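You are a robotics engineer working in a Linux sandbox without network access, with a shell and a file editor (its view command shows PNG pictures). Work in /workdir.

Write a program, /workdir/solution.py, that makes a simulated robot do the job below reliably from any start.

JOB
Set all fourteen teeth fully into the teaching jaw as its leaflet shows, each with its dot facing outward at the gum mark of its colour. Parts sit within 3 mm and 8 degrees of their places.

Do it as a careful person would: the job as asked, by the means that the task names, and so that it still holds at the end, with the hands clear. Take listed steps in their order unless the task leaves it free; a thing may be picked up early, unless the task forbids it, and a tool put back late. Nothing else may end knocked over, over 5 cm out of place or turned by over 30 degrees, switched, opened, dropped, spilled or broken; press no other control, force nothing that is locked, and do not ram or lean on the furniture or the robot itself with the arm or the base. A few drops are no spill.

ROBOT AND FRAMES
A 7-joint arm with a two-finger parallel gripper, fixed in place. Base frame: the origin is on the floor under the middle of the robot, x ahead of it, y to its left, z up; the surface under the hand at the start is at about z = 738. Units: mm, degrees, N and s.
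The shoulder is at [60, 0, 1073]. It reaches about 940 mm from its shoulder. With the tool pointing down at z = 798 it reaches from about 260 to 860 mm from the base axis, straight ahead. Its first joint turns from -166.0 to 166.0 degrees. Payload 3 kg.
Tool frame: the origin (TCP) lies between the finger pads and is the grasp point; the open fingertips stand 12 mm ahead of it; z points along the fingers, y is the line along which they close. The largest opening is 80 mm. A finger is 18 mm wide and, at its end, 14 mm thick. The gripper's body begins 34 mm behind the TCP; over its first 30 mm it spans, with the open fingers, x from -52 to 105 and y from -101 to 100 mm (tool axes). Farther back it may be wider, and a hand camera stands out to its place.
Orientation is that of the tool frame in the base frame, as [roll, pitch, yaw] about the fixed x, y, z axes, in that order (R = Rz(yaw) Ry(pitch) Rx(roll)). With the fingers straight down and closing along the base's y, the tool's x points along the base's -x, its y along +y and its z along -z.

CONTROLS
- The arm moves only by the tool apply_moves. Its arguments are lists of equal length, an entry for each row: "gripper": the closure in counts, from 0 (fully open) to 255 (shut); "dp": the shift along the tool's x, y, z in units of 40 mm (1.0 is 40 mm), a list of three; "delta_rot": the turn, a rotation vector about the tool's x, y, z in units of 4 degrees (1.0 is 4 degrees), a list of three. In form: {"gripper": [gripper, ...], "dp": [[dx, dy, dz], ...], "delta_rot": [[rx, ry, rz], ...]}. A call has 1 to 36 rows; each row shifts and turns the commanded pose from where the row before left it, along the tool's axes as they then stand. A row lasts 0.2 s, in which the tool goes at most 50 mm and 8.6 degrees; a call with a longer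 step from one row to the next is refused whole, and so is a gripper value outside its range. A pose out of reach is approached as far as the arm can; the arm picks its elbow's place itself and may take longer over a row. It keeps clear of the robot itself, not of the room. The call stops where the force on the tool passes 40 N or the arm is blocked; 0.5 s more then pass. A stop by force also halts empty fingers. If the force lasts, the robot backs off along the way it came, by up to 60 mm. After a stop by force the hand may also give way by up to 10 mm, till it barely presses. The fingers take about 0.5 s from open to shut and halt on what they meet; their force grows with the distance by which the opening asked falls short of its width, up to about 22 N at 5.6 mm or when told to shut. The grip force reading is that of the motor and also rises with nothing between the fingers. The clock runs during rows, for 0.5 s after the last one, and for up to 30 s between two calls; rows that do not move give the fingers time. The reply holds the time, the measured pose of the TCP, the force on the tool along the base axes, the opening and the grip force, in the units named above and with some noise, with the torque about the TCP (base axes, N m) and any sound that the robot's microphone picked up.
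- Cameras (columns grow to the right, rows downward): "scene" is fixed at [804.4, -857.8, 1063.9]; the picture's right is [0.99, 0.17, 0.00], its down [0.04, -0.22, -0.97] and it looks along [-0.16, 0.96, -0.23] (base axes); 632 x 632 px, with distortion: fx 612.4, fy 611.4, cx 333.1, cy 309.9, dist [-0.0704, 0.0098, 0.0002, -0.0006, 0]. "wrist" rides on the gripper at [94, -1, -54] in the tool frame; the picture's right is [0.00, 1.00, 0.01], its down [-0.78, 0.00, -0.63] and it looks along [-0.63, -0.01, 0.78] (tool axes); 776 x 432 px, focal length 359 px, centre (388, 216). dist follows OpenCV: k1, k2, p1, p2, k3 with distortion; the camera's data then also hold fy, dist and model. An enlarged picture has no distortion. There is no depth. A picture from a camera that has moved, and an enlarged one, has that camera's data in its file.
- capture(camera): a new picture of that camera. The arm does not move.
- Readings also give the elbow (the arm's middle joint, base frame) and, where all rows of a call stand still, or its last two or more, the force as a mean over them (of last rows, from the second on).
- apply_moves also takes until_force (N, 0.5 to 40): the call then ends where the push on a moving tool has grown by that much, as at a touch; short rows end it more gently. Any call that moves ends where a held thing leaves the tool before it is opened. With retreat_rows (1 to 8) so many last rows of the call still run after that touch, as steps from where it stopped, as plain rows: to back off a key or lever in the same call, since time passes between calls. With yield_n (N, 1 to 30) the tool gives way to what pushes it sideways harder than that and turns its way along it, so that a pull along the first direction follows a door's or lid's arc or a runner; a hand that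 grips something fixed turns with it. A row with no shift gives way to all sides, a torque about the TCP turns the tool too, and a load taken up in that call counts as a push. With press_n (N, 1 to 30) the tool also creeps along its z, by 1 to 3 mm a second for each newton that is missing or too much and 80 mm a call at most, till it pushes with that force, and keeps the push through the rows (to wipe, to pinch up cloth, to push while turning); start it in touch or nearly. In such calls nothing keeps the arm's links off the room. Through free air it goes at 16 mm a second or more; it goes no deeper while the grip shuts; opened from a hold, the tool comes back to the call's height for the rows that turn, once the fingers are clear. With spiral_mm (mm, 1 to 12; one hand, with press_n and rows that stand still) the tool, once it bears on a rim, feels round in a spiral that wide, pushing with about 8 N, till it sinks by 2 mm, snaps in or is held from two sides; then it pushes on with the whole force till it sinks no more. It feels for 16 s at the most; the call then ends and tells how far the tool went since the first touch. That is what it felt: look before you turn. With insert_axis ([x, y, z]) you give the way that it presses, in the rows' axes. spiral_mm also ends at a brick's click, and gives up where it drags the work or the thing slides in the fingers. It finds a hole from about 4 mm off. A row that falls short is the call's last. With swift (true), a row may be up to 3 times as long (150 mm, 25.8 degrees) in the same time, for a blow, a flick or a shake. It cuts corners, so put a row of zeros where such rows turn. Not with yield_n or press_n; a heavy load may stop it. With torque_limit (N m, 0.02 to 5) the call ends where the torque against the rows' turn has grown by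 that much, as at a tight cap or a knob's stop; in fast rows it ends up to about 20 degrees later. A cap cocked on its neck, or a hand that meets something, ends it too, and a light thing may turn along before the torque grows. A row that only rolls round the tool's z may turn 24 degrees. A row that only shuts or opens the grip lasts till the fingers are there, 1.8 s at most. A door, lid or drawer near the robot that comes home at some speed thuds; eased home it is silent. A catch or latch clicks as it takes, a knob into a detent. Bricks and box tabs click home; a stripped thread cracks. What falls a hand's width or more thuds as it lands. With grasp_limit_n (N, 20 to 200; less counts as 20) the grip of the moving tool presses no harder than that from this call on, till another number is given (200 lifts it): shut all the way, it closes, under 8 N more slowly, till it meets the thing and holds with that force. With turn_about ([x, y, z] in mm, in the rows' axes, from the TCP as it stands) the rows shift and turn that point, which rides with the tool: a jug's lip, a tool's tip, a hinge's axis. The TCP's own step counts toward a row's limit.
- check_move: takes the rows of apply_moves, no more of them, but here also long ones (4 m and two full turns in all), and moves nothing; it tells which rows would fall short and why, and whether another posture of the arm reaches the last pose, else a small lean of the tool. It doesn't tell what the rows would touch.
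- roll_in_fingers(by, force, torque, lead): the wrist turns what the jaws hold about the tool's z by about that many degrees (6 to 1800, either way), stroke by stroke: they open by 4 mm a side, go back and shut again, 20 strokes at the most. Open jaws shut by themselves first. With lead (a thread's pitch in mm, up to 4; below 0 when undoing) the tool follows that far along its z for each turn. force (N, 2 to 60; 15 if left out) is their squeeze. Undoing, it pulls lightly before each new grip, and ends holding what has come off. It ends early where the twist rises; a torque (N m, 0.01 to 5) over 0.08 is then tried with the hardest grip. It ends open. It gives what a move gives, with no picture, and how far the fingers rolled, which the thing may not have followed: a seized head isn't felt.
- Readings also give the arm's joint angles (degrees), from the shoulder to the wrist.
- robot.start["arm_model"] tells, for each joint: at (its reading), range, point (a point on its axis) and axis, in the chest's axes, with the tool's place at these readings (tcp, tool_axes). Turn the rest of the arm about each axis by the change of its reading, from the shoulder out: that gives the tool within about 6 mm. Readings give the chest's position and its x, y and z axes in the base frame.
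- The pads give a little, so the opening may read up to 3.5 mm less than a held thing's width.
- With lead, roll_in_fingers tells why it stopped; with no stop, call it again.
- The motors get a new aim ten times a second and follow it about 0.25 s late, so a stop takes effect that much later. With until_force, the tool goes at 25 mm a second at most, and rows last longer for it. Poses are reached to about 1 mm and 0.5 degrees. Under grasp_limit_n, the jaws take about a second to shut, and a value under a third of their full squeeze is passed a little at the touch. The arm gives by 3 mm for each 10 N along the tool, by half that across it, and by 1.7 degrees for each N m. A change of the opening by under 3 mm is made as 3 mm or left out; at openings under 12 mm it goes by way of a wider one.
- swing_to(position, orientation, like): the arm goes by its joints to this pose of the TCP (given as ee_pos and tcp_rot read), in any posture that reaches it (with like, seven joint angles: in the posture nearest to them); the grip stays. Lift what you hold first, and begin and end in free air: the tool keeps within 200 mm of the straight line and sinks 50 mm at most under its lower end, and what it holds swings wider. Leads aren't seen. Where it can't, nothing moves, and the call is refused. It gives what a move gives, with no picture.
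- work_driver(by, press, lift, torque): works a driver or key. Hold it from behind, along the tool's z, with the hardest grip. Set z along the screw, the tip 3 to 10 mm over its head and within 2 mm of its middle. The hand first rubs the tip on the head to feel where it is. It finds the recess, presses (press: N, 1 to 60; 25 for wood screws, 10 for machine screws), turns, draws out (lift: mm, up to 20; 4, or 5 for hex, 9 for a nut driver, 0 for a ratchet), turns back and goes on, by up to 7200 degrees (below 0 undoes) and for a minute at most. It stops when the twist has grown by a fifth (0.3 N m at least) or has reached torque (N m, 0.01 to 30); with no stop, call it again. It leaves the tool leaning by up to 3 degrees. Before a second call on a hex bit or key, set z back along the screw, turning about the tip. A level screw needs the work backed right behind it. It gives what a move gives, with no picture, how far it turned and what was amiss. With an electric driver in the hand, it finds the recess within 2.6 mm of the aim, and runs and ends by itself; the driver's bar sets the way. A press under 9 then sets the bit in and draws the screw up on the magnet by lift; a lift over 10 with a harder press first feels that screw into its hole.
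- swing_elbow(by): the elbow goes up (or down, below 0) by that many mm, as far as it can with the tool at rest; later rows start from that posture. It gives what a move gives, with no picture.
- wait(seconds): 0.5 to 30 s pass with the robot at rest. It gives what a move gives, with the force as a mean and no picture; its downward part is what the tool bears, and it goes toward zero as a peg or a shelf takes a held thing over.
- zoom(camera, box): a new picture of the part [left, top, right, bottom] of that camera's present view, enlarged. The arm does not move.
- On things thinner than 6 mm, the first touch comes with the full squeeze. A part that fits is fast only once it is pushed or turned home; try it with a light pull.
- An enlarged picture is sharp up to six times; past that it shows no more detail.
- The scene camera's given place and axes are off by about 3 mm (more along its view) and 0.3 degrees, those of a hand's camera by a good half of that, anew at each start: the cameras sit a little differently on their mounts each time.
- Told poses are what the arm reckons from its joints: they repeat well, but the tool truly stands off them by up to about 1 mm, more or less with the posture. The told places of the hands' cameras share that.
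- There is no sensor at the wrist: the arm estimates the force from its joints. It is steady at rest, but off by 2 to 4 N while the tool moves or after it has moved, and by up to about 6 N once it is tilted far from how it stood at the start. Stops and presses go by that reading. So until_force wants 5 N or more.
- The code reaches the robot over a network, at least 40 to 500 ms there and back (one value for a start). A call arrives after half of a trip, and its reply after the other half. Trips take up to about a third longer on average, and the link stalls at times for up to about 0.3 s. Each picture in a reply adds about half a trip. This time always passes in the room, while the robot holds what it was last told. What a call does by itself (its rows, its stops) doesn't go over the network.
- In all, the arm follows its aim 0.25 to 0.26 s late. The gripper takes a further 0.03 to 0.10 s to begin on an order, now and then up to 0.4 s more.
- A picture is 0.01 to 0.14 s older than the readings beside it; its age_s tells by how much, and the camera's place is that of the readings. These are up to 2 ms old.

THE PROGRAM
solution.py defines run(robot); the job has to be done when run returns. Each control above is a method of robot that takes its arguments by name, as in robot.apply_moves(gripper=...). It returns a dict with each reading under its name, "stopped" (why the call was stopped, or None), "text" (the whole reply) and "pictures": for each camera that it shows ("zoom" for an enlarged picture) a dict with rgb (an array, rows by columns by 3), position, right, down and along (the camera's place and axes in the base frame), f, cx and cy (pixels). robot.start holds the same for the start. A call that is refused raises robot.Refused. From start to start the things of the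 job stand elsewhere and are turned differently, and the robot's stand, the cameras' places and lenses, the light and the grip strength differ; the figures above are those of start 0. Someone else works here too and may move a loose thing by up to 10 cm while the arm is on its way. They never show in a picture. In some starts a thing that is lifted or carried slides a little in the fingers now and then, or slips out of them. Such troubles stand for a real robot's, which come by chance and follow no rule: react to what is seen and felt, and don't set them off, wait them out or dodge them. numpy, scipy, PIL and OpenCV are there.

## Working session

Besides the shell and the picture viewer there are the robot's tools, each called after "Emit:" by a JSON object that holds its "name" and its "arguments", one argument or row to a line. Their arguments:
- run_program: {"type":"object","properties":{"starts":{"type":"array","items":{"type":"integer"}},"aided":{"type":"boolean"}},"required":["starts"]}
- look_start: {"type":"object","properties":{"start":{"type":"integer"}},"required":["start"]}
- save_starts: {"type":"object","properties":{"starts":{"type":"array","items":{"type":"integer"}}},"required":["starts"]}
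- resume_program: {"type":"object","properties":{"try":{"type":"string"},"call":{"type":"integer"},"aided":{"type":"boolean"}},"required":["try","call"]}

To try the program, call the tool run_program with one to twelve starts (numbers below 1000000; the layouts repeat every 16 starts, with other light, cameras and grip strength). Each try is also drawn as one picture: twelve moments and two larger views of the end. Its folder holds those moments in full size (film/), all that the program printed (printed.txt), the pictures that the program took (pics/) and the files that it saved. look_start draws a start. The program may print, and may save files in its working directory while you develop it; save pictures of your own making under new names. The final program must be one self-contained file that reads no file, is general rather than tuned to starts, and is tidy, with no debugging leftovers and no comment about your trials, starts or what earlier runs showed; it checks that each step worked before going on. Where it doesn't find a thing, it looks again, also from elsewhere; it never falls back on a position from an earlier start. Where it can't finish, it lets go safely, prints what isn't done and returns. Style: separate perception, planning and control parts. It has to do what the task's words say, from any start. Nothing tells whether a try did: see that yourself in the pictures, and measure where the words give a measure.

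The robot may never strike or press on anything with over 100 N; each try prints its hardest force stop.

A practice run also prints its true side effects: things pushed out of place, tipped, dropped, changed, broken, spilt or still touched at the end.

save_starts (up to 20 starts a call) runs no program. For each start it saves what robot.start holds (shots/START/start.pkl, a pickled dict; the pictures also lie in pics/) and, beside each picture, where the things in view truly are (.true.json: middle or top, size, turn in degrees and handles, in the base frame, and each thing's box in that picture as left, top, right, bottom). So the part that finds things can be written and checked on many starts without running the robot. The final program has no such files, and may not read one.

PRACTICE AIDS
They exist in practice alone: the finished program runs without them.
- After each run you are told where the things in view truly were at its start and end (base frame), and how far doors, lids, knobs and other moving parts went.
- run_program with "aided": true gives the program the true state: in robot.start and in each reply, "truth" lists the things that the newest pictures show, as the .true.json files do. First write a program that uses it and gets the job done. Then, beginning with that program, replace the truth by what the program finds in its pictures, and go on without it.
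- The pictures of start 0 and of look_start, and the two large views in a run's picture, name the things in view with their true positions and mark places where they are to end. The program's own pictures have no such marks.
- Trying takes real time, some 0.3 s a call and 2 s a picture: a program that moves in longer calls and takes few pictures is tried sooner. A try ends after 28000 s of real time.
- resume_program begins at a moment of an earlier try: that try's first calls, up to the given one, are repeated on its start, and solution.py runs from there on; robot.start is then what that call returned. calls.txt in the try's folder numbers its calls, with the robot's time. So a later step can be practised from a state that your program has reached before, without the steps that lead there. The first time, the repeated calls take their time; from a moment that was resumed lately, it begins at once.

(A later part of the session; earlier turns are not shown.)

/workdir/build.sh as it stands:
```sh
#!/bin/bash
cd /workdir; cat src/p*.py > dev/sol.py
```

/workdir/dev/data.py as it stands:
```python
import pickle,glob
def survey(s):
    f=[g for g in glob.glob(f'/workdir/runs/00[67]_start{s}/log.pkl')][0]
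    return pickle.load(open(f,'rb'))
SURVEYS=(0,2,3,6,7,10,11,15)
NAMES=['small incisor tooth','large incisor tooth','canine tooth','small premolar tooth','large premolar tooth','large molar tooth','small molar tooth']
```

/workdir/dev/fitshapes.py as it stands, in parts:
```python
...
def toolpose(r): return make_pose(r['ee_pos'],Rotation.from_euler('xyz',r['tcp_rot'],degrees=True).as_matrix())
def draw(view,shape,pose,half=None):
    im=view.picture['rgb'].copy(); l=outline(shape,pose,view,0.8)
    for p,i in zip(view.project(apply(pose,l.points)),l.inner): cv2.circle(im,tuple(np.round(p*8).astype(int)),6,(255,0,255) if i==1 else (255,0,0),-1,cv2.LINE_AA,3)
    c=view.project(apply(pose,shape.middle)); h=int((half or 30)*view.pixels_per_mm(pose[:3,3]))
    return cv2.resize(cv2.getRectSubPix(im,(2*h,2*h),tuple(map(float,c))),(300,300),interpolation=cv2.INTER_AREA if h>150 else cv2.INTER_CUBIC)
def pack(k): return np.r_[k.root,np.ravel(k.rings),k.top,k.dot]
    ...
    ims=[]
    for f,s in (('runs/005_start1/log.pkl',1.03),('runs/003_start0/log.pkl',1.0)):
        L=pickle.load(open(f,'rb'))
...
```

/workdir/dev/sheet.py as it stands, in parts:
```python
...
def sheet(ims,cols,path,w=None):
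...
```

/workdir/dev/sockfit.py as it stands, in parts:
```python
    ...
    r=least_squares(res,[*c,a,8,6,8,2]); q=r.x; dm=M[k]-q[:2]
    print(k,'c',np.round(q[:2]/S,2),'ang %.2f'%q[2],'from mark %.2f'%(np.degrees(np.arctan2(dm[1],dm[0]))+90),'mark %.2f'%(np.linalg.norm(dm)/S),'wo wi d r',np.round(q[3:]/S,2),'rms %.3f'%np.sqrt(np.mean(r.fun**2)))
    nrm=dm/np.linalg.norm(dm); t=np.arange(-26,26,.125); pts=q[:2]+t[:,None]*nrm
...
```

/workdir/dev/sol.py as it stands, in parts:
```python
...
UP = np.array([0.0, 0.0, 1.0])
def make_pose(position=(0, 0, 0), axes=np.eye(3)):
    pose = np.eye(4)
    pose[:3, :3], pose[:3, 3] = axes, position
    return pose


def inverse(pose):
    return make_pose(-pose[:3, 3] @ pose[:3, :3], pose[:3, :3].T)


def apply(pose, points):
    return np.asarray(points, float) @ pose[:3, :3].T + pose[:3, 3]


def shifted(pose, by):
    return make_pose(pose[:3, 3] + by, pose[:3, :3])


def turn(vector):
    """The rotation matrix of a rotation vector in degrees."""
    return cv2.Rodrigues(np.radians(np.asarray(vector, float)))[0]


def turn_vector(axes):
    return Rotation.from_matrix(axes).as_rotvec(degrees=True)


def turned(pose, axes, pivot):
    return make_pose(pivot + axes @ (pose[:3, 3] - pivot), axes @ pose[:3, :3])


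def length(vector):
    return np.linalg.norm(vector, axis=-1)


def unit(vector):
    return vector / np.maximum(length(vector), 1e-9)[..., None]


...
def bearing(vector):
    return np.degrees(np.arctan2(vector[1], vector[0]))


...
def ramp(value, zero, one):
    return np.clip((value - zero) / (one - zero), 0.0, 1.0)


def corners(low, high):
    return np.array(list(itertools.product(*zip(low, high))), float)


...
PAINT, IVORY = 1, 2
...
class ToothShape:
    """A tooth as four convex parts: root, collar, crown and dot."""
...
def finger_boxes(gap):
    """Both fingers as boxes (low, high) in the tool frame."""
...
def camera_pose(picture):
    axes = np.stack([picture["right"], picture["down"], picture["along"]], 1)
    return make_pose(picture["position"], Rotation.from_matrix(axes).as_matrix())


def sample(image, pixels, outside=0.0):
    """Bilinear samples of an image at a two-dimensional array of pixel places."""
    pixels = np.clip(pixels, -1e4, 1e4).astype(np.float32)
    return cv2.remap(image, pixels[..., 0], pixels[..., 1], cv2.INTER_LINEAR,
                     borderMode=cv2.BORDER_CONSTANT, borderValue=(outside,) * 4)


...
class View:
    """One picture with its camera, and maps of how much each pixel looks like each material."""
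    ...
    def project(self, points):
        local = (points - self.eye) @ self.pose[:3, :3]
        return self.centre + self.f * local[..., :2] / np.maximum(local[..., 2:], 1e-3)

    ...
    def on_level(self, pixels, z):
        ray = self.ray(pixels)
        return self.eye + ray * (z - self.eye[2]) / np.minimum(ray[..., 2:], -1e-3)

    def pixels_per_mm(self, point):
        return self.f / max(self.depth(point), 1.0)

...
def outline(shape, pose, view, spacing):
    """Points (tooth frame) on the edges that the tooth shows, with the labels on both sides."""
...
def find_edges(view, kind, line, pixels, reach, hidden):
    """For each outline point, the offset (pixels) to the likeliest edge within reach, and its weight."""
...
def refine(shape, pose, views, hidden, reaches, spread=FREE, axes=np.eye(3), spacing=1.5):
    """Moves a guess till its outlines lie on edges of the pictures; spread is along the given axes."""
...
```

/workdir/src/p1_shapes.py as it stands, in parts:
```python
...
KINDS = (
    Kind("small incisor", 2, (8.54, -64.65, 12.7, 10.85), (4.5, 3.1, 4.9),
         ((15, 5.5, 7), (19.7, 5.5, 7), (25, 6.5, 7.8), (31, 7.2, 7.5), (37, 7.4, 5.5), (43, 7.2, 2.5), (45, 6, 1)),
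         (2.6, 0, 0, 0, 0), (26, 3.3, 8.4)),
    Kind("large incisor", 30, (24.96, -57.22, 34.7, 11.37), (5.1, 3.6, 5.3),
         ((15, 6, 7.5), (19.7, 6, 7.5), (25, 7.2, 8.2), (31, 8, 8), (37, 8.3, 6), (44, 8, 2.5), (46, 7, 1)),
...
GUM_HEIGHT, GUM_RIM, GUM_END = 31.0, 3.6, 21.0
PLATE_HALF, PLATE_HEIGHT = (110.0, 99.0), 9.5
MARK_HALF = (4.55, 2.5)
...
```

View /workdir/pics/a.png

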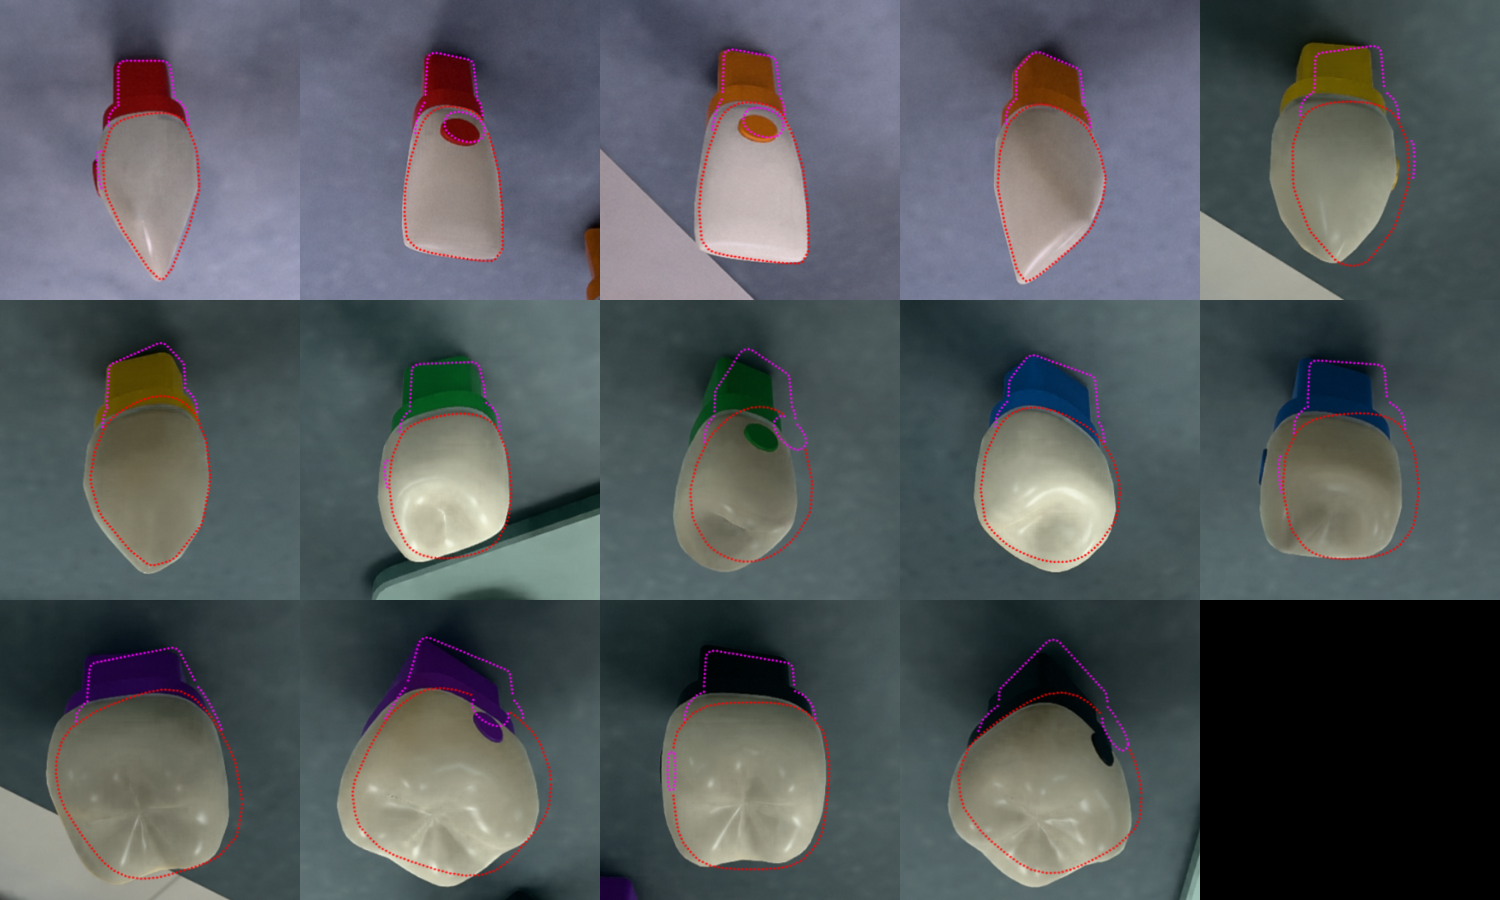

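```bash
cd /workdir && cat >> src/p1_shapes.py <<'E'
def socket_pose(kind, side):
    """A socket's mouth in the jaw's frame at scale 1, with the axes of its tooth; side is 1 or -1."""
    x, y, angle, _ = kind.socket
    return make_pose((side * x, y, 0), turn(UP * side * angle))


ARCH = [(kind, -1) for kind in KINDS[::-1]] + [(kind, 1) for kind in KINDS]
MARKS = np.array([apply(socket_pose(kind, side), (0, -kind.socket[3], 0)) for kind, side in ARCH])


def gum_sections():
    """The outer and inner edge points of the gum's top, from one end of the arch to the other."""
    stations = [(ARCH[0], -GUM_END)] + [(place, 0) for place in ARCH] + [(ARCH[-1], GUM_END)]
    return np.array([apply(socket_pose(kind, side), [(x, way * (kind.socket[3] + GUM_RIM), 0) for way in (-1, 1)])
                     for (kind, side), x in stations])


class Jaw(namedtuple("Jaw", "pose scale")):
    def place(self, points):
        return apply(self.pose, np.asarray(points) * self.scale)

    def socket(self, kind, side):
        local = socket_pose(kind, side)
        return self.pose @ make_pose(local[:3, 3] * self.scale, local[:3, :3])

    def seat(self, kind, side):
        """The pose of a tooth that is fully home."""
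        return shifted(self.socket(kind, side), -UP * kind.rings[0][0] * self.scale)

    @property
    def table(self):
        return self.pose[2, 3] - GUM_HEIGHT * self.scale


E
cat > src/p3_jaw.py <<'E'
# =============================================================================================
# Perception: the jaw, and the hand camera's calibration
# =============================================================================================

GUM_COLOUR = np.array([215, 135, 150])
MARK_COLOURS = dict(zip(KINDS, np.array([(195, 62, 70), (222, 128, 78), (230, 192, 85), (88, 162, 105),
                                         (78, 116, 195), (148, 94, 190), (75, 74, 80)])))

Sighting = namedtuple("Sighting", "view marks pixels")


def plane_grid(frame, xs, ys):
    x, y = np.meshgrid(xs, ys)
    return apply(frame, np.stack([x, y, np.zeros_like(x)], -1))


def guess_jaw(view, level, scales):
    """The jaw that best explains the pink in a picture, to a few mm, or None."""
    cell = 3.0
    xs = np.arange(-480, 481, cell)
    grid = plane_grid(make_pose(view.on_level(view.size / 2, level)), xs, xs)
    pink = sample(view.pink, view.project(grid))
    pink = cv2.GaussianBlur(cv2.morphologyEx(pink, cv2.MORPH_CLOSE, np.ones((9, 9))), (0, 0), 1.0)
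    sections, half = gum_sections(), 50
    pink = np.pad(pink, half)
    row, column = np.unravel_index(cv2.blur(pink, (60, 60))[half:-half, half:-half].argmax(), grid.shape[:2])
    rows, columns = (slice(max(at - 30, 0), at + 31 + 2 * half) for at in (row, column))
    # The gum's flank shows as a second band, shifted toward the eye.
    flank = (view.eye - grid[row, column]) * (GUM_HEIGHT - PLATE_HEIGHT) / (view.eye[2] - level + GUM_HEIGHT)
    best, jaw = 0.45, None
    for scale, yaw in itertools.product(scales, range(0, 360, 3)):
        band = np.zeros((2 * half + 1,) * 2, np.float32)
        edges = sections @ turn(UP * yaw).T * scale
        ring = np.vstack([edges[:, 0], edges[::-1, 1]])
        for shift in (0, flank * scale):
            cv2.fillPoly(band, [np.round(((ring + shift)[:, :2] / cell + half) * 8).astype(np.int32)], 1.0, shift=3)
        _, match, _, (u, v) = cv2.minMaxLoc(cv2.matchTemplate(pink[rows, columns], band, cv2.TM_CCOEFF_NORMED))
        if match > best:
            best, jaw = match, Jaw(make_pose(grid[rows.start + v, columns.start + u], turn(UP * yaw)), scale)
    return jaw


def find_marks(view, jaw, reach, hidden):
    """The gum marks that show within reach (mm) of where the jaw would have them."""
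    cell = 0.2
    half = np.array(MARK_HALF) * jaw.scale
    columns, rows = np.round((half + 1.0) / cell).astype(int)
    x, y = np.meshgrid(np.arange(-columns, columns + 1) * cell, np.arange(-rows, rows + 1) * cell)
    beyond = np.hypot(np.maximum(np.abs(x) - half[0] + 2, 0), np.maximum(np.abs(y) - half[1] + 2, 0)) - 2
    slack = int(reach / cell)
    xs, ys = (np.arange(-n - slack, n + slack + 1) * cell for n in (columns, rows))
    marks, pixels = [], []
    for index, (kind, side) in enumerate(ARCH):
        frame = make_pose(jaw.place(MARKS[index]), jaw.socket(kind, side)[:3, :3])
        if sample(hidden, view.project(plane_grid(frame, x[0, ::4], y[::4, 0])), 1).any():
            continue
        soft = 0.15 + 1.2 / view.pixels_per_mm(frame[:3, 3])
        patch = sample(view.rgb, view.project(plane_grid(frame, xs, ys))) @ unit(MARK_COLOURS[kind] - GUM_COLOUR)
        match = cv2.matchTemplate(np.float32(patch - patch.mean()), np.float32(ramp(beyond, soft, -soft)),
                                  cv2.TM_CCOEFF_NORMED)
        _, best, _, (u, v) = cv2.minMaxLoc(match)
        if best > 0.8 and 0 < u < 2 * slack and 0 < v < 2 * slack:
            fine = [0.5 * (c - a) / max(2 * b - a - c, 1e-6) for a, b, c in (match[v, u - 1:u + 2], match[v - 1:v + 2, u])]
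            marks.append(index)
            pixels.append(view.project(apply(frame, np.r_[(np.add((u, v), fine) - slack) * cell, 0])))
    return Sighting(view, np.array(marks, int), np.reshape(pixels, (-1, 2)))


def align(source, target, stretch):
    """The turn, scale and shift in the plane that take source points to target points."""
    a, b = (p[:, 0] + 1j * p[:, 1] for p in (source, target))
    factor = np.vdot(a - a.mean(), b - b.mean()) / np.vdot(a - a.mean(), a - a.mean())
    factor = factor if stretch else factor / abs(factor)
    return factor, b.mean() - factor * a.mean()


def track_jaw(view, jaw, reach, hidden, least=4, stretch=False):
    """The jaw as the gum marks of one picture place it, with those marks; (None, None) if too few agree."""
    seen = find_marks(view, jaw, reach, hidden)
    if len(seen.marks) < least:
        return None, None
    level = jaw.pose[2, 3]
    model, found = MARKS[seen.marks] * jaw.scale, view.on_level(seen.pixels, level)

    def fitted(chosen):
        factor, shift = align(model[chosen], found[chosen], stretch)
        return Jaw(make_pose((shift.real, shift.imag, level), turn(UP * np.angle(factor, deg=True))),
                   jaw.scale * abs(factor))

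    tolerance = 0.6 + 0.8 / view.pixels_per_mm(found.mean(0))
    agreeing = max((length(fitted(list(pair)).place(MARKS[seen.marks]) - found) < tolerance
                    for pair in itertools.combinations(range(len(found)), 2)), key=np.sum)
    if agreeing.sum() < least:
        return None, None
    return fitted(agreeing), Sighting(view, seen.marks[agreeing], seen.pixels[agreeing])


def detect_jaw(view, level, scale=None):
    """Finds the jaw anywhere in a picture, taking the gum's top to be at the given level."""
    jaw = guess_jaw(view, level, [scale] if scale else np.arange(0.9, 1.3, 0.06))
    for reach, least in ((8, 4), (3, 6)):
        if jaw is not None:
            jaw, _ = track_jaw(view, jaw, reach, view.fingers, least, stretch=scale is None)
    return jaw


def calibrate(sightings, jaw):
    """The jaw and the error of the camera's mount that fit all sightings, and the misfit in pixels."""
    told = [camera_pose(seen.view.picture) for seen in sightings]

    def unpack(x):
        return Jaw(make_pose(x[:3], turn(UP * x[3])), x[4] / 100), make_pose(x[5:8], turn(x[8:11]))

    def misses(x):
        trial, correction = unpack(x)
        gaps = []
        for seen, pose, wobble in zip(sightings, told, x[11:].reshape(-1, 3)):
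            local = apply(inverse(pose @ correction), trial.place(MARKS[seen.marks]) + wobble)
            gaps.append(seen.view.centre + seen.view.f * local[:, :2] / local[:, 2:] - seen.pixels)
        return np.concatenate(gaps).ravel()

    first = np.r_[jaw.pose[:3, 3], bearing(jaw.pose[:3, 0]), 100 * jaw.scale, np.zeros(6 + 3 * len(told))]
    x = least_squares(lambda x: np.r_[misses(x) / 0.25, x[5:8] / 2.5, x[8:11] / 0.2, x[11:] / 0.3], first).x
    return *unpack(x), np.sqrt(np.mean(misses(x) ** 2))


def white_gains(views, jaw):
    """Channel gains that make the jaw's white plate grey."""
    patch = plane_grid(np.eye(4), np.linspace(-25, 25, 12), np.linspace(-10, 90, 24))
    points = jaw.place(patch - UP * (GUM_HEIGHT - PLATE_HEIGHT))
    colours = np.vstack([sample(view.picture["rgb"], view.project(points)).reshape(-1, 3) for view in views])
    colours = colours[colours.min(1) > 110].astype(float)
    brightness = colours.mean(1)
    white = colours[brightness <= max(np.percentile(brightness, 10), 225)].mean(0)
    return white.mean() / white


E
./build.sh; cat > dev/t_jaw.py <<'E'
import sys,pickle,time; sys.path.insert(0,'dev')
from sol import *; from data import *; from fitshapes import toolpose
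out={}
for s in SURVEYS:
    T,L=survey(s); J=T[0]; t0=time.time()
    V=[View(p,tool=toolpose(r),gap=r['finger_gap']) for _,r,p in L[:14]]
    js=[detect_jaw(V[i],772) for i in (1,2,3,7,10,12)]
    jaw=js[1]; g=white_gains(V[1:4]+V[10:],jaw)
    V=[View(p,tool=toolpose(r),gap=r['finger_gap'],gains=g) for _,r,p in L[:14]]
    S=[]
    for v in V:
        j,_=track_jaw(v,jaw,22,v.fingers,5,True)
        if j:
            j,se=track_jaw(v,j,2,v.fingers,6,True)
            if j: S.append(se)
    j,c,rms=calibrate(S,jaw)
    print(s,[x is not None for x in js],[len(x.marks) for x in S],J['centre'],J['yaw'],J['foot_top_z'],J['size'],'\n   ',j.pose[:3,3],'%.1f tab %.1f s %.4f w %.1f'%(bearing(j.pose[:3,0]),j.table,j.scale,j.scale*220),c[:3,3],turn_vector(c[:3,:3]),'rms %.2f'%rms,g,'%.1fs'%(time.time()-t0))
    out[s]=(j.pose,j.scale,c,g)
pickle.dump(out,open('dev/calib.pkl','wb'))
E
python3 dev/t_jaw.py
```

```text
0 [True, True, True, True, True, True] [10, 14, 10, 10, 9, 14, 14, 14, 14] [522.0, 150.0, 754.0] -134.0 [738.0, 770.0] [220.0, 198.0, 32.0] 
    [521.86 149.83 771.77] -134.1 tab 740.8 s 0.9998 w 220.0 [ 2.56 -0.32 -0.59] [-0.03 -0.08  0.07] rms 0.12 [1.02 0.98 1.  ] 5.6s
2 [True, True, False, True, True, True] [6, 10, 13, 14, 7, 10, 8, 14, 14, 14, 13] [293.0, 471.0, 763.0] -6.0 [746.0, 780.0] [234.0, 210.0, 34.0] 
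    [293.25 471.86 778.75] -6.2 tab 745.8 s 1.0639 w 234.1 [ 2.7  -0.62 -0.24] [ 0.   -0.07  0.09] rms 0.12 [0.99 0.99 1.02] 5.8s
3 [True, True, True, True, True, True] [14, 13, 14, 10, 13, 12, 14, 14, 14, 13] [475.0, 362.0, 751.0] -37.0 [732.0, 769.0] [254.0, 228.0, 37.0] 
    [474.96 362.98 768.9 ] -36.9 tab 733.1 s 1.1541 w 253.9 [ 1.36 -0.36 -0.22] [ 0.12 -0.07 -0.15] rms 0.18 [0.95 0.97 1.09] 5.8s
6 [True, True, True, True, True, True] [14, 14, 14, 11, 14, 14, 13, 13, 14, 14, 14, 13] [584.0, 356.0, 749.0] -44.0 [731.0, 767.0] [247.0, 222.0, 36.0] 
    [584.89 357.03 766.94] -43.9 tab 732.1 s 1.1227 w 247.0 [ 2.23 -1.52 -1.17] [ 0.04  0.15 -0.03] rms 0.15 [0.98 0.98 1.05] 5.9s
7 [True, True, False, True, True, True] [14, 14, 13, 8, 12, 14, 13, 8, 14, 14, 14, 13] [566.0, 286.0, 748.0] -35.0 [730.0, 766.0] [249.0, 223.0, 36.0] 
    [565.71 286.58 767.24] -34.9 tab 732.2 s 1.1291 w 248.4 [ 1.17 -0.69 -0.47] [ 0.15  0.09 -0.12] rms 0.12 [1.07 0.99 0.95] 5.7s
10 [True, True, True, True, True, True] [13, 14, 14, 14, 14, 14, 14, 13] [594.0, 179.0, 765.0] -53.0 [747.0, 783.0] [251.0, 225.0, 36.0] 
    [593.55 178.3  783.2 ] -53.0 tab 747.9 s 1.1382 w 250.4 [ 2.61 -0.11 -0.21] [ 0.18 -0.03 -0.11] rms 0.13 [0.97 0.97 1.07] 5.9s
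11 [True, True, True, True, True, True] [12, 14, 14, 12, 9, 14, 14, 14, 14] [525.0, 171.0, 762.0] -40.0 [745.0, 778.0] [230.0, 207.0, 33.0] 
    [524.29 170.64 778.05] -40.5 tab 745.7 s 1.0428 w 229.4 [ 4.41 -1.68 -1.23] [ 0.03 -0.02 -0.07] rms 0.16 [1.03 0.98 0.99] 5.7s
15 [True, True, False, True, True, True] [12, 14, 14, 14, 11, 14, 14, 14, 13] [554.0, 229.0, 752.0] -44.0 [735.0, 769.0] [239.0, 215.0, 34.0] 
    [553.81 228.38 772.16] -43.8 tab 738.5 s 1.0854 w 238.8 [ 2.14 -1.37 -1.13] [-0.04  0.19 -0.09] rms 0.13 [1.01 0.99 1.  ] 5.6s
```

```bash
cd /workdir && cat > dev/t.py <<'E'
import sys,pickle,time; sys.path.insert(0,'dev')
from sol import *; from data import *; from fitshapes import toolpose
C=pickle.load(open('dev/calib.pkl','rb'))
for s in SURVEYS:
    T,L=survey(s)
    M=[inverse(toolpose(r))@camera_pose(p) for _,r,p in L[:14]]
    m=M[0]@C[s][2]
    # pad extents in the picture
    im=np.median([p['rgb'].max(2) for _,r,p in L[:10]],0); dark=(im<60)
    dark[:280]=0; dark[345:]=0
    v=View(L[0][2],C[s][2]); v.pose=m; v.eye=m[:3,3]
    yl,xl=np.nonzero(dark[:,150:388]); yr,xr=np.nonzero(dark[:,388:650])
    pr=v.project(np.array([[9,-40,12],[9,40,12],[-9,-40,12],[-9,40,12.]]))
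    print(s,np.mean([x[:3,3] for x in M],0),np.std([x[:3,3] for x in M],0),'corrected',m[:3,3],'inner',xl.max()+150.5,xr.min()+387.5,'model',pr[2:,0],'top',yl.min()-.5,yr.min()-.5,pr[:2,1])
E
python3 dev/t.py
```

```text
0 [ 93.61  -2.67 -54.52] [0.11 0.12 0.14] corrected [ 94.21  -0.3  -54.9 ] inner 387.5 387.5 model [268.38 513.88] top 307.5 304.5 [296.17 297.04]
2 [ 84.85   0.05 -53.38] [0.09 0.15 0.16] corrected [ 85.33   2.73 -53.26] inner 244.5 511.5 model [254.58 504.16] top 341.5 338.5 [334.3 332.5]
3 [ 85.76   3.12 -55.2 ] [0.16 0.13 0.17] corrected [ 86.29   4.42 -54.77] inner 387.5 387.5 model [249.29 510.72] top 295.5 301.5 [291.   300.17]
6 [ 90.84  -5.65 -50.09] [0.12 0.13 0.18] corrected [ 92.62  -3.5  -49.95] inner 387.5 387.5 model [263.99 506.35] top 279.5 279.5 [304.67 323.9 ]
7 [ 85.02   1.93 -54.62] [0.08 0.16 0.13] corrected [ 86.     2.92 -54.69] inner 383.5 388.5 model [225.69 483.59] top 314.5 337.5 [305.72 331.97]
10 [ 85.56   3.46 -53.34] [0.18 0.16 0.21] corrected [ 85.58   6.09 -53.47] inner 387.5 387.5 model [267.17 515.45] top 300.5 308.5 [293.6 300.6]Traceback (most recent call last):
  File "/workdir/dev/t.py", line 14, in <module>
    print(s,np.mean([x[:3,3] for x in M],0),np.std([x[:3,3] for x in M],0),'corrected',m[:3,3],'inner',xl.max()+150.5,xr.min()+387.5,'model',pr[2:,0],'top',yl.min()-.5,yr.min()-.5,pr[:2,1])
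                                                                                                       ~~~~~~^^
    return umr_maximum(a, axis, None, out, keepdims, initial, where)
ValueError: zero-size array to reduction operation maximum which has no identity
```

```bash
cd /workdir && cat > dev/t.py <<'E'
import sys,pickle,time; sys.path.insert(0,'dev')
from sol import *; from data import *; from fitshapes import toolpose; from sheet import sheet
C=pickle.load(open('dev/calib.pkl','rb')); ims=[]
for s in (0,10,11):
    T,L=survey(s)
    _,r,p=L[1]; v=View(p,C[s][2],tool=toolpose(r)); K=3
    im=cv2.resize((255*(p['rgb']/255)**.6).astype(np.uint8),None,fx=K,fy=K,interpolation=cv2.INTER_CUBIC)
    for lo,hi in finger_boxes(r['finger_gap']):
        h=cv2.convexHull(((v.project(apply(v.tool,corners(lo,hi)))+.5)*K-.5).round().astype(np.int32)); cv2.polylines(im,[h],True,(255,0,0),1)
    ims.append(im[270*K:,150*K:630*K])
sheet(ims,1,'pics/a.png')
E
python3 dev/t.py
```

```text
(no output)
```

View /workdir/pics/a.png

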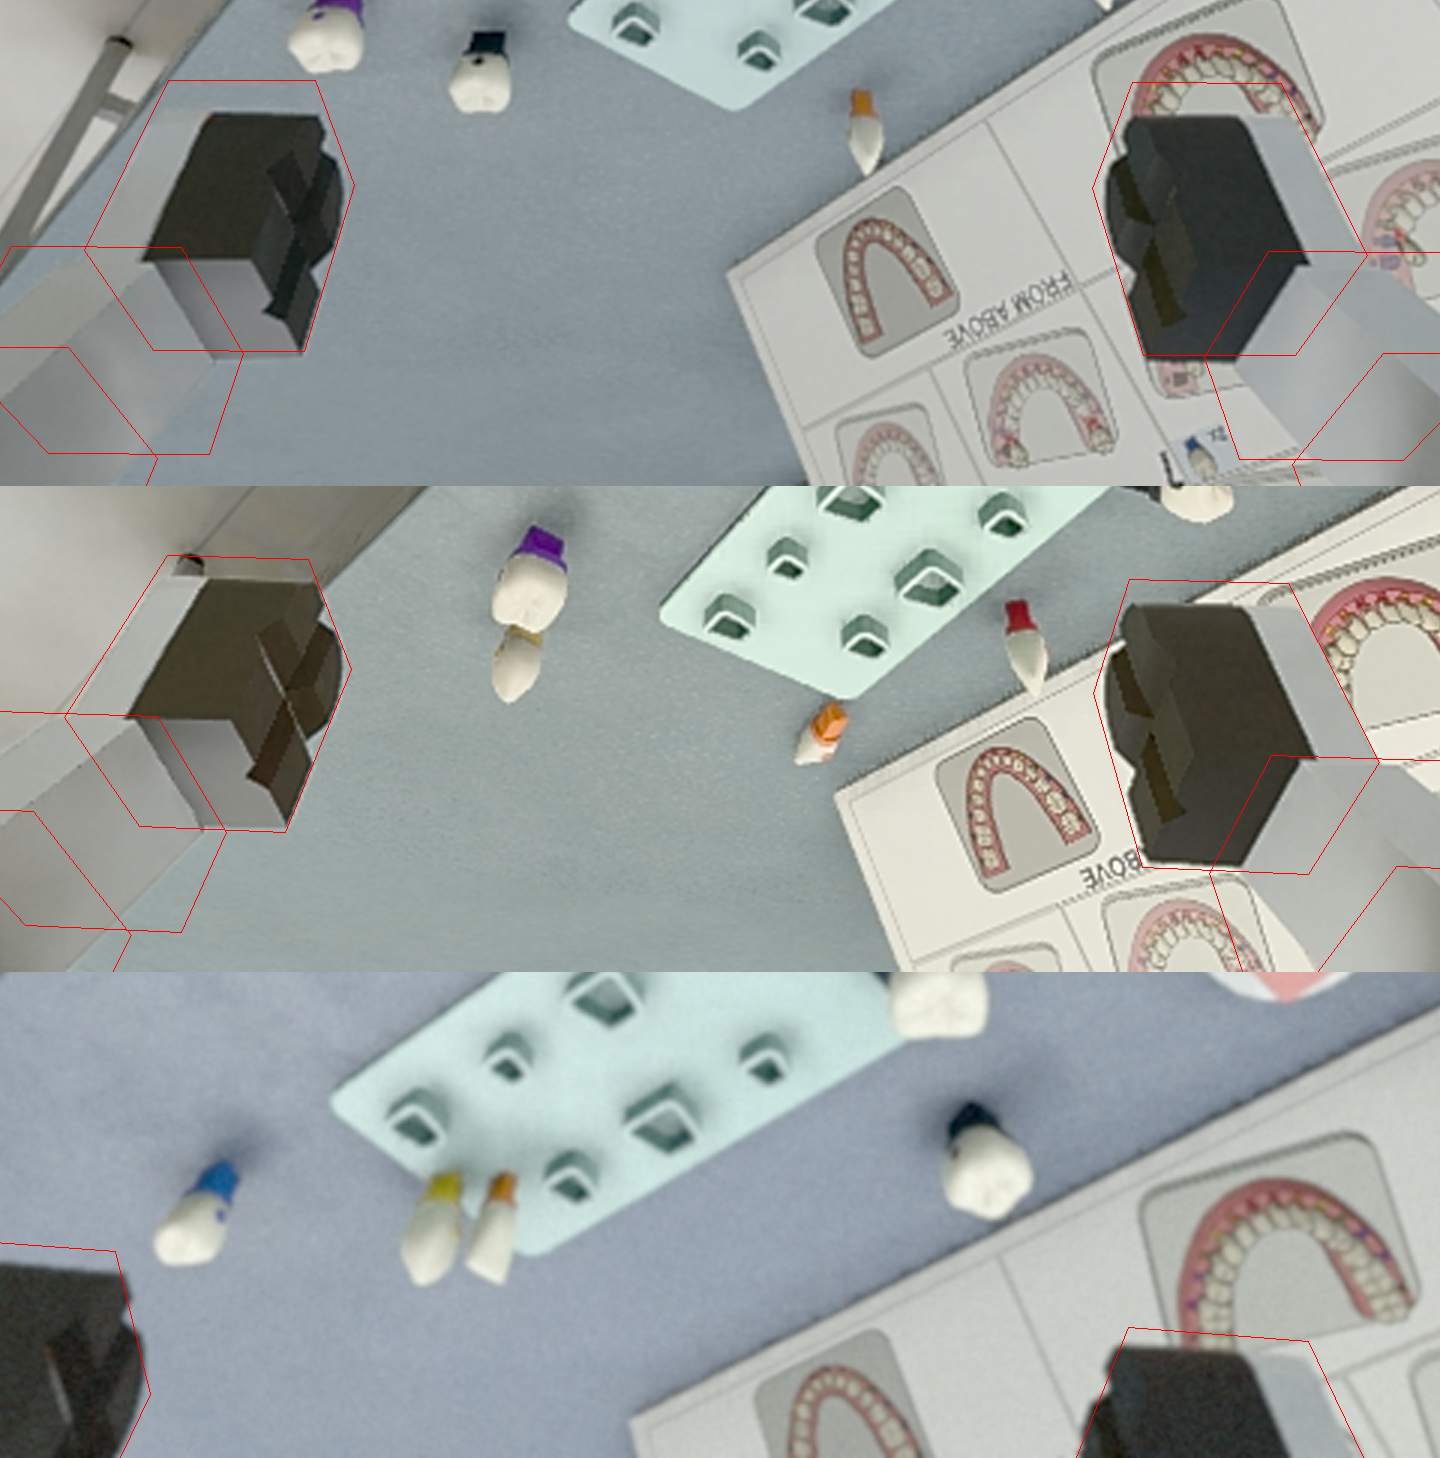

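```bash
cd /workdir && cat > dev/t.py <<'E'
import sys,pickle,glob; sys.path.insert(0,'dev')
from sol import *; from fitshapes import toolpose
R=[]
for f in glob.glob('shots/*/start.pkl'):
    s=pickle.load(open(f,'rb')); p=s['pictures']['wrist']; m=inverse(toolpose(s))@camera_pose(p); v=View(p)
    R.append(np.r_[p['f'],m[:3,3],np.degrees(np.arctan2(-m[0,2],m[2,2])),np.degrees(m[1,2]),np.degrees(m[1,1]),v.project(apply(toolpose(s),[0,0,12])),v.size])
R=np.array(R); print(R.min(0));print(R.max(0))
E
python3 dev/t.py
cat > dev/fit2.py <<'E'
import sys,pickle; sys.path.insert(0,'dev')
from fitshapes import *
C=pickle.load(open('dev/calib.pkl','rb'))
def allpts(sh): return [sh.root.points,sh.collar.points,sh.crown.points,sh.dot.points]
def fit(kind,s,groups,poses,he0):
    # groups: list of (pose index, View, wobble sigma)
    x0=pack(kind); nv=len(groups); npz=len(poses)
    x=np.r_[x0,np.zeros(6*npz),np.zeros(3*nv)]
    sig=np.r_[[.5]*3,.5,1,1,.5,1,1,np.tile([.3,2,2],4),1,2,2,1,2,2,2,2,2,1,1]
    psig=np.array([[3,3,3,.01,.01,3]]+[[3,3,3,2,2,3]]*(npz-1)).ravel()
    def P(x,i,g):
        q=x[32+6*g:38+6*g]; return shifted(turned(poses[g],turn(q[3:]),poses[g][:3,3]),q[:3])
    def world(x,i):
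        g,v,_=groups[i]; p=P(x,i,g)
        if g>0: p=v.held@p
        return shifted(p,x[32+6*npz+3*i:35+6*npz+3*i])
    for reach in (2,1.5,1,1,.7,.7,.5,.5,.5):
        sh=ToothShape(unpack(kind,x),s); obs=[]
        for i,(g,v,_) in enumerate(groups):
            pose=world(x,i); l=outline(sh,pose,v,0.7); px=v.project(apply(pose,l.points)); z=v.pixels_per_mm(pose[:3,3])
            off,w,_=find_edges(v,kind,l,px,reach*z,v.fingers)
            sup=np.array([(v.project(apply(pose,q))@l.normals.T).max(0) for q in allpts(sh)])
            d=np.abs(sup-(px*l.normals).sum(1)); d[2,l.inner==PAINT]=9; d[np.ix_([0,1,3],l.inner==IVORY)]=9
            k=w>.2; obs.append((d.argmin(0)[k],l.normals[k],((px*l.normals).sum(1)+off)[k],np.sqrt(w[k])/z,px[k]))
        # freeze the two supporting vertices of each sample
        fr=[]
        for i,((g,v,_),(part,n,t,w,px)) in enumerate(zip(groups,obs)):
            pose=world(x,i); A=allpts(sh); base=np.cumsum([0]+[len(a) for a in A]); U=v.project(apply(pose,np.vstack(A))); ia=[];ib=[];lam=[]
            for pk,nn,p in zip(part,n,px):
                u=U[base[pk]:base[pk+1]]; o=np.argsort(-(u@nn))[:2]; e=u[o[1]]-u[o[0]]
                ia.append(base[pk]+o[0]); ib.append(base[pk]+o[1]); lam.append(np.clip((p-u[o[0]])@e/max(e@e,1e-9),0,1))
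            fr.append((np.array(ia,int),np.array(ib,int),np.array(lam)[:,None]))
        def res(x):
            A=np.vstack(allpts(ToothShape(unpack(kind,x),s))); r=[]
            for i,((g,v,_),(part,n,t,w,px),(ia,ib,lam)) in enumerate(zip(groups,obs,fr)):
                r.append(((v.project(apply(world(x,i),A[ia]*(1-lam)+A[ib]*lam))*n).sum(1)-t)*w)
            r=np.concatenate(r); res.rms=np.median(np.abs(r))*1.48; c=.2*reach; r=np.sign(r)*c*np.sqrt(np.log1p((r/c)**2))
            return np.r_[r/.15,(x[:32]-x0)/sig,x[32:32+6*npz]/psig,x[32+6*npz:]/np.repeat([g[2] for g in groups],3)]
        x=least_squares(res,x,max_nfev=4).x
    k=unpack(kind,np.round(x,2).tolist()); sh=ToothShape(k,s)
    print('#',kind.name,'rms %.3f'%res.rms,P(x,0,0)[:3,3],'%.1f'%bearing(P(x,0,0)[:3,0]),'size',np.ptp(np.vstack(allpts(sh)),axis=0))
    print(k.root,k.rings,k.top,k.dot)
    return k,[draw(groups[i][1],sh,world(x,i),27) for i in (1,-2)]
ims=[];KK=[]
for f,s in (('runs/005_start1/log.pkl',1.03),('runs/003_start0/log.pkl',1.0)):
    L=pickle.load(open(f,'rb'))
    he=make_pose([.21,.01,.04],turn([-.07,.08,.13])) if s>1 else make_pose([2.56,-.32+2.4*.63,-.59+2.4*.78],C[0][2][:3,:3])
    gains=C[0][3] if s==1 else np.array([1,1.02,.96])
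    H=[(r,p) for t,r,p in L if t=='held']
    for k,n in enumerate(NAMES):
        D=[(t,r,p) for t,r,p in L if isinstance(t,dict) and t['name']==n]
        if not D: continue
        t=D[0][0]; G=[(0,View(p,he,gains,toolpose(r),r['finger_gap']),.3) for _,r,p in D]
        poses=[make_pose(t['centre'][:2]+[738.2],turn([0,0,t['yaw']]))]
        if H:
            poses.append(make_pose([0,0,30],turn([180,0,0])))
            for r,p in H[5*k+2:5*k+5]:
                v=View(p,gains=np.array([1.1,1,.9])); tp=toolpose(r); sh=ToothShape(KINDS[k],s)
                w=refine(sh,tp@poses[1],[v],[v.fingers],(6,5,4,3,2,1),(9,9,.01,.01,.01,.01),v.pose[:3,:3])
                v=View(p,gains=np.array([1.1,1,.9]),tool=w@inverse(poses[1]),gap=r['finger_gap']+1); v.held=v.tool; G.append((1,v,1.5))
        kk,im=fit(KINDS[k],s,G,poses,he); ims+=im; KK.append(tuple(kk))
pickle.dump(KK,open('dev/kinds.pkl','wb'))
sheet(ims,5,'pics/a.png')
E
time python3 dev/fit2.py
```

```text
[315.6   82.89  -6.35 -55.3   29.34  -3.78  -5.17 361.95 313.39 776.   432.  ]
[395.7   93.8    3.6  -48.9   39.09   3.8    5.74 425.72 395.05 776.   432.  ]Traceback (most recent call last):
  File "/workdir/dev/fit2.py", line 61, in <module>
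    kk,im=fit(KINDS[k],s,G,poses,he); ims+=im; KK.append(tuple(kk))
          ~~~^^^^^^^^^^^^^^^^^^^^^^^
  File "/workdir/dev/fit2.py", line 40, in fit
    k=unpack(kind,np.round(x,2).tolist()); sh=ToothShape(k,s)
  File "/workdir/dev/fitshapes.py", line 12, in unpack
    def unpack(k,x): return k._replace(root=tuple(x[:3]),rings=tuple(map(tuple,x[3:24].reshape(7,3))),top=tuple(x[24:29]),dot=tuple(x[29:32]))
                                                                               ^^^^^^^^^^^^^^^
AttributeError: 'list' object has no attribute 'reshape'

real	0m4.828s
user	0m7.793s
sys	0m0.212s
```

View /workdir/pics/a.png

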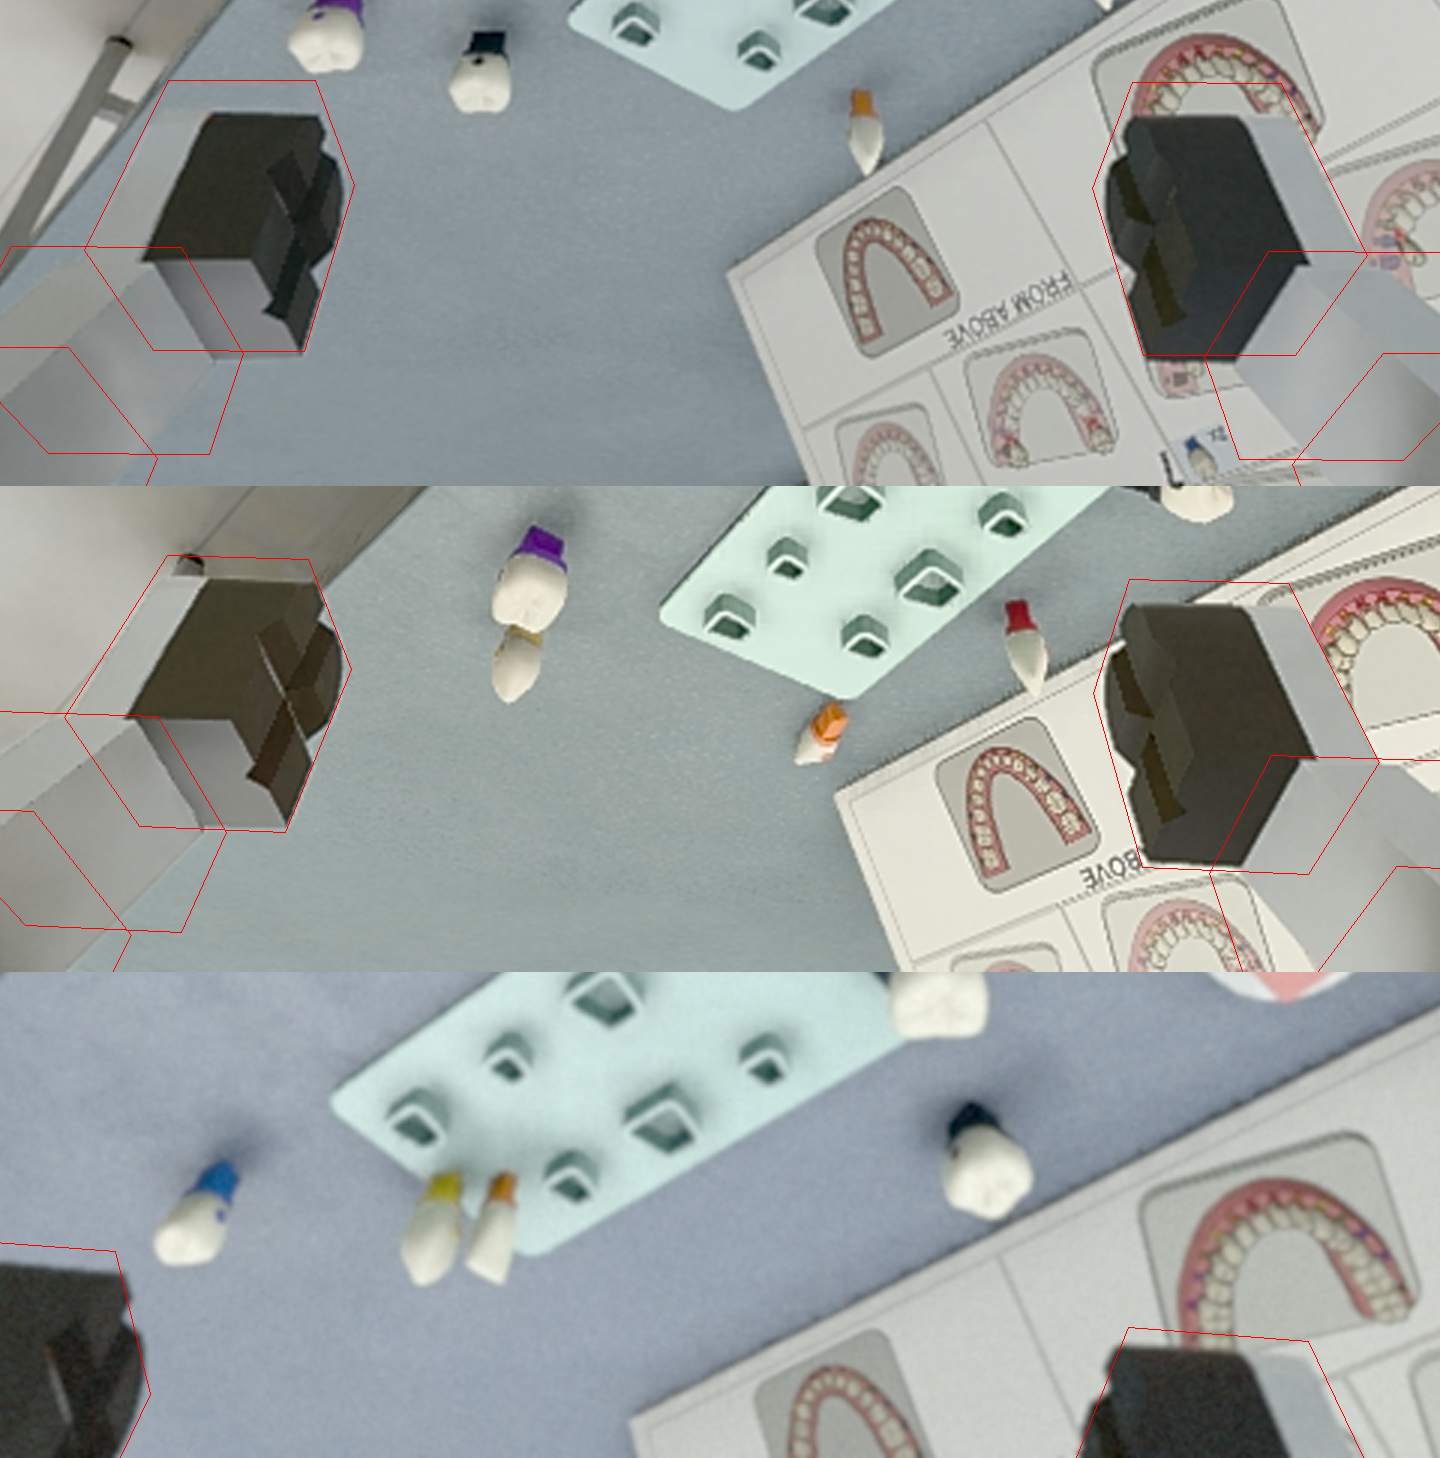

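```bash
cd /workdir && sed -i 's/^def unpack(k,x).*/def unpack(k,x):\n    x=np.asarray(x); return k._replace(root=tuple(x[:3].tolist()),rings=tuple(map(tuple,x[3:24].reshape(7,3).tolist())),top=tuple(x[24:29].tolist()),dot=tuple(x[29:32].tolist()))/' dev/fitshapes.py && export OMP_NUM_THREADS=1 && time python3 dev/fit2.py
```

```text
# small incisor rms 0.086 [320.07 379.66 737.51] -19.5 size [15.66 17.03 46.01]
(4.27, 3.33, 4.89) ((14.91, 5.88, 7.18), (19.69, 6.14, 7.45), (24.48, 6.64, 8.25), (31.06, 7.26, 7.94), (36.99, 7.6, 5.47), (43.73, 7.36, 2.09), (44.31, 7.11, 1.28)) (2.48, -0.14, 0.36, -0.04, -0.04) (27.24, 2.9, 8.29)
# large incisor rms 0.090 [602.84 145.99 737.11] -174.3 size [17.7  18.26 46.96]
(4.92, 3.77, 5.19) ((15.0, 6.66, 7.73), (19.74, 6.75, 8.01), (24.25, 7.53, 8.85), (31.48, 8.12, 8.6), (37.11, 8.59, 6.21), (44.5, 8.32, 2.46), (45.33, 7.86, 1.93)) (2.41, -0.15, 0.34, 0.17, 0.06) (27.72, 2.91, 8.88)
# canine rms 0.138 [ 651.32 -148.33  742.23] 72.6 size [18.72 20.96 51.08]
(5.65, 4.19, 6.21) ((14.76, 7.52, 9.11), (19.53, 7.63, 9.5), (24.34, 8.29, 10.45), (31.89, 9.14, 10.25), (38.4, 9.36, 7.82), (45.54, 6.17, 1.15), (48.91, -0.29, 1.09)) (2.46, -0.8, 1.87, -0.4, -0.65) (28.33, 2.75, 10.53)
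# small premolar rms 0.142 [647.14  40.32 742.25] -50.5 size [18.9  21.42 43.08]
(5.63, 4.21, 6.32) ((14.63, 7.44, 9.46), (19.53, 7.65, 9.81), (24.41, 8.73, 10.71), (31.26, 9.4, 10.61), (35.94, 9.45, 9.95), (38.45, 9.02, 8.43), (39.8, 7.39, 6.65)) (2.38, 0.07, -0.74, -2.44, 0.1) (18.45, 1.01, 9.96)
# large premolar rms 0.136 [592.07 -37.29 742.26] 48.8 size [20.54 23.58 43.2 ]
(6.25, 4.58, 7.06) ((14.54, 8.27, 10.29), (19.35, 8.37, 10.57), (24.45, 9.81, 11.71), (31.43, 9.93, 11.62), (35.85, 10.27, 10.37), (37.77, 9.74, 8.17), (38.98, 3.65, 6.66)) (2.61, -0.07, -0.73, -2.98, 0.51) (25.9, 2.76, 11.87)
# large molar rms 0.099 [ 754.2  -274.99  742.28] -87.1 size [47.48 29.09 48.91]
(9.54, 6.76, 8.68) ((15.11, 13.25, 12.92), (19.25, 11.98, 12.9), (23.03, 14.91, 14.47), (30.12, 14.58, 14.5), (35.06, 17.04, 13.48), (38.1, 23.74, 5.62), (38.48, 10.0, 8.77)) (2.89, -0.43, -0.28, -2.89, 7.26) (17.65, 3.07, 14.23)
# small molar rms 0.114 [ 795.35 -211.31  742.35] -95.5 size [28.42 27.46 40.96]
(8.75, 6.2, 8.21) ((14.76, 10.97, 12.17), (19.43, 11.44, 12.37), (22.69, 12.62, 13.67), (29.61, 14.21, 13.66), (33.61, 13.49, 12.77), (36.23, 12.77, 10.82), (38.69, 9.46, 7.96)) (2.77, -0.45, 0.75, 0.2, -1.74) (25.12, 2.73, 13.8)
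real	0m22.811s
user	0m22.152s
sys	0m0.684s
```

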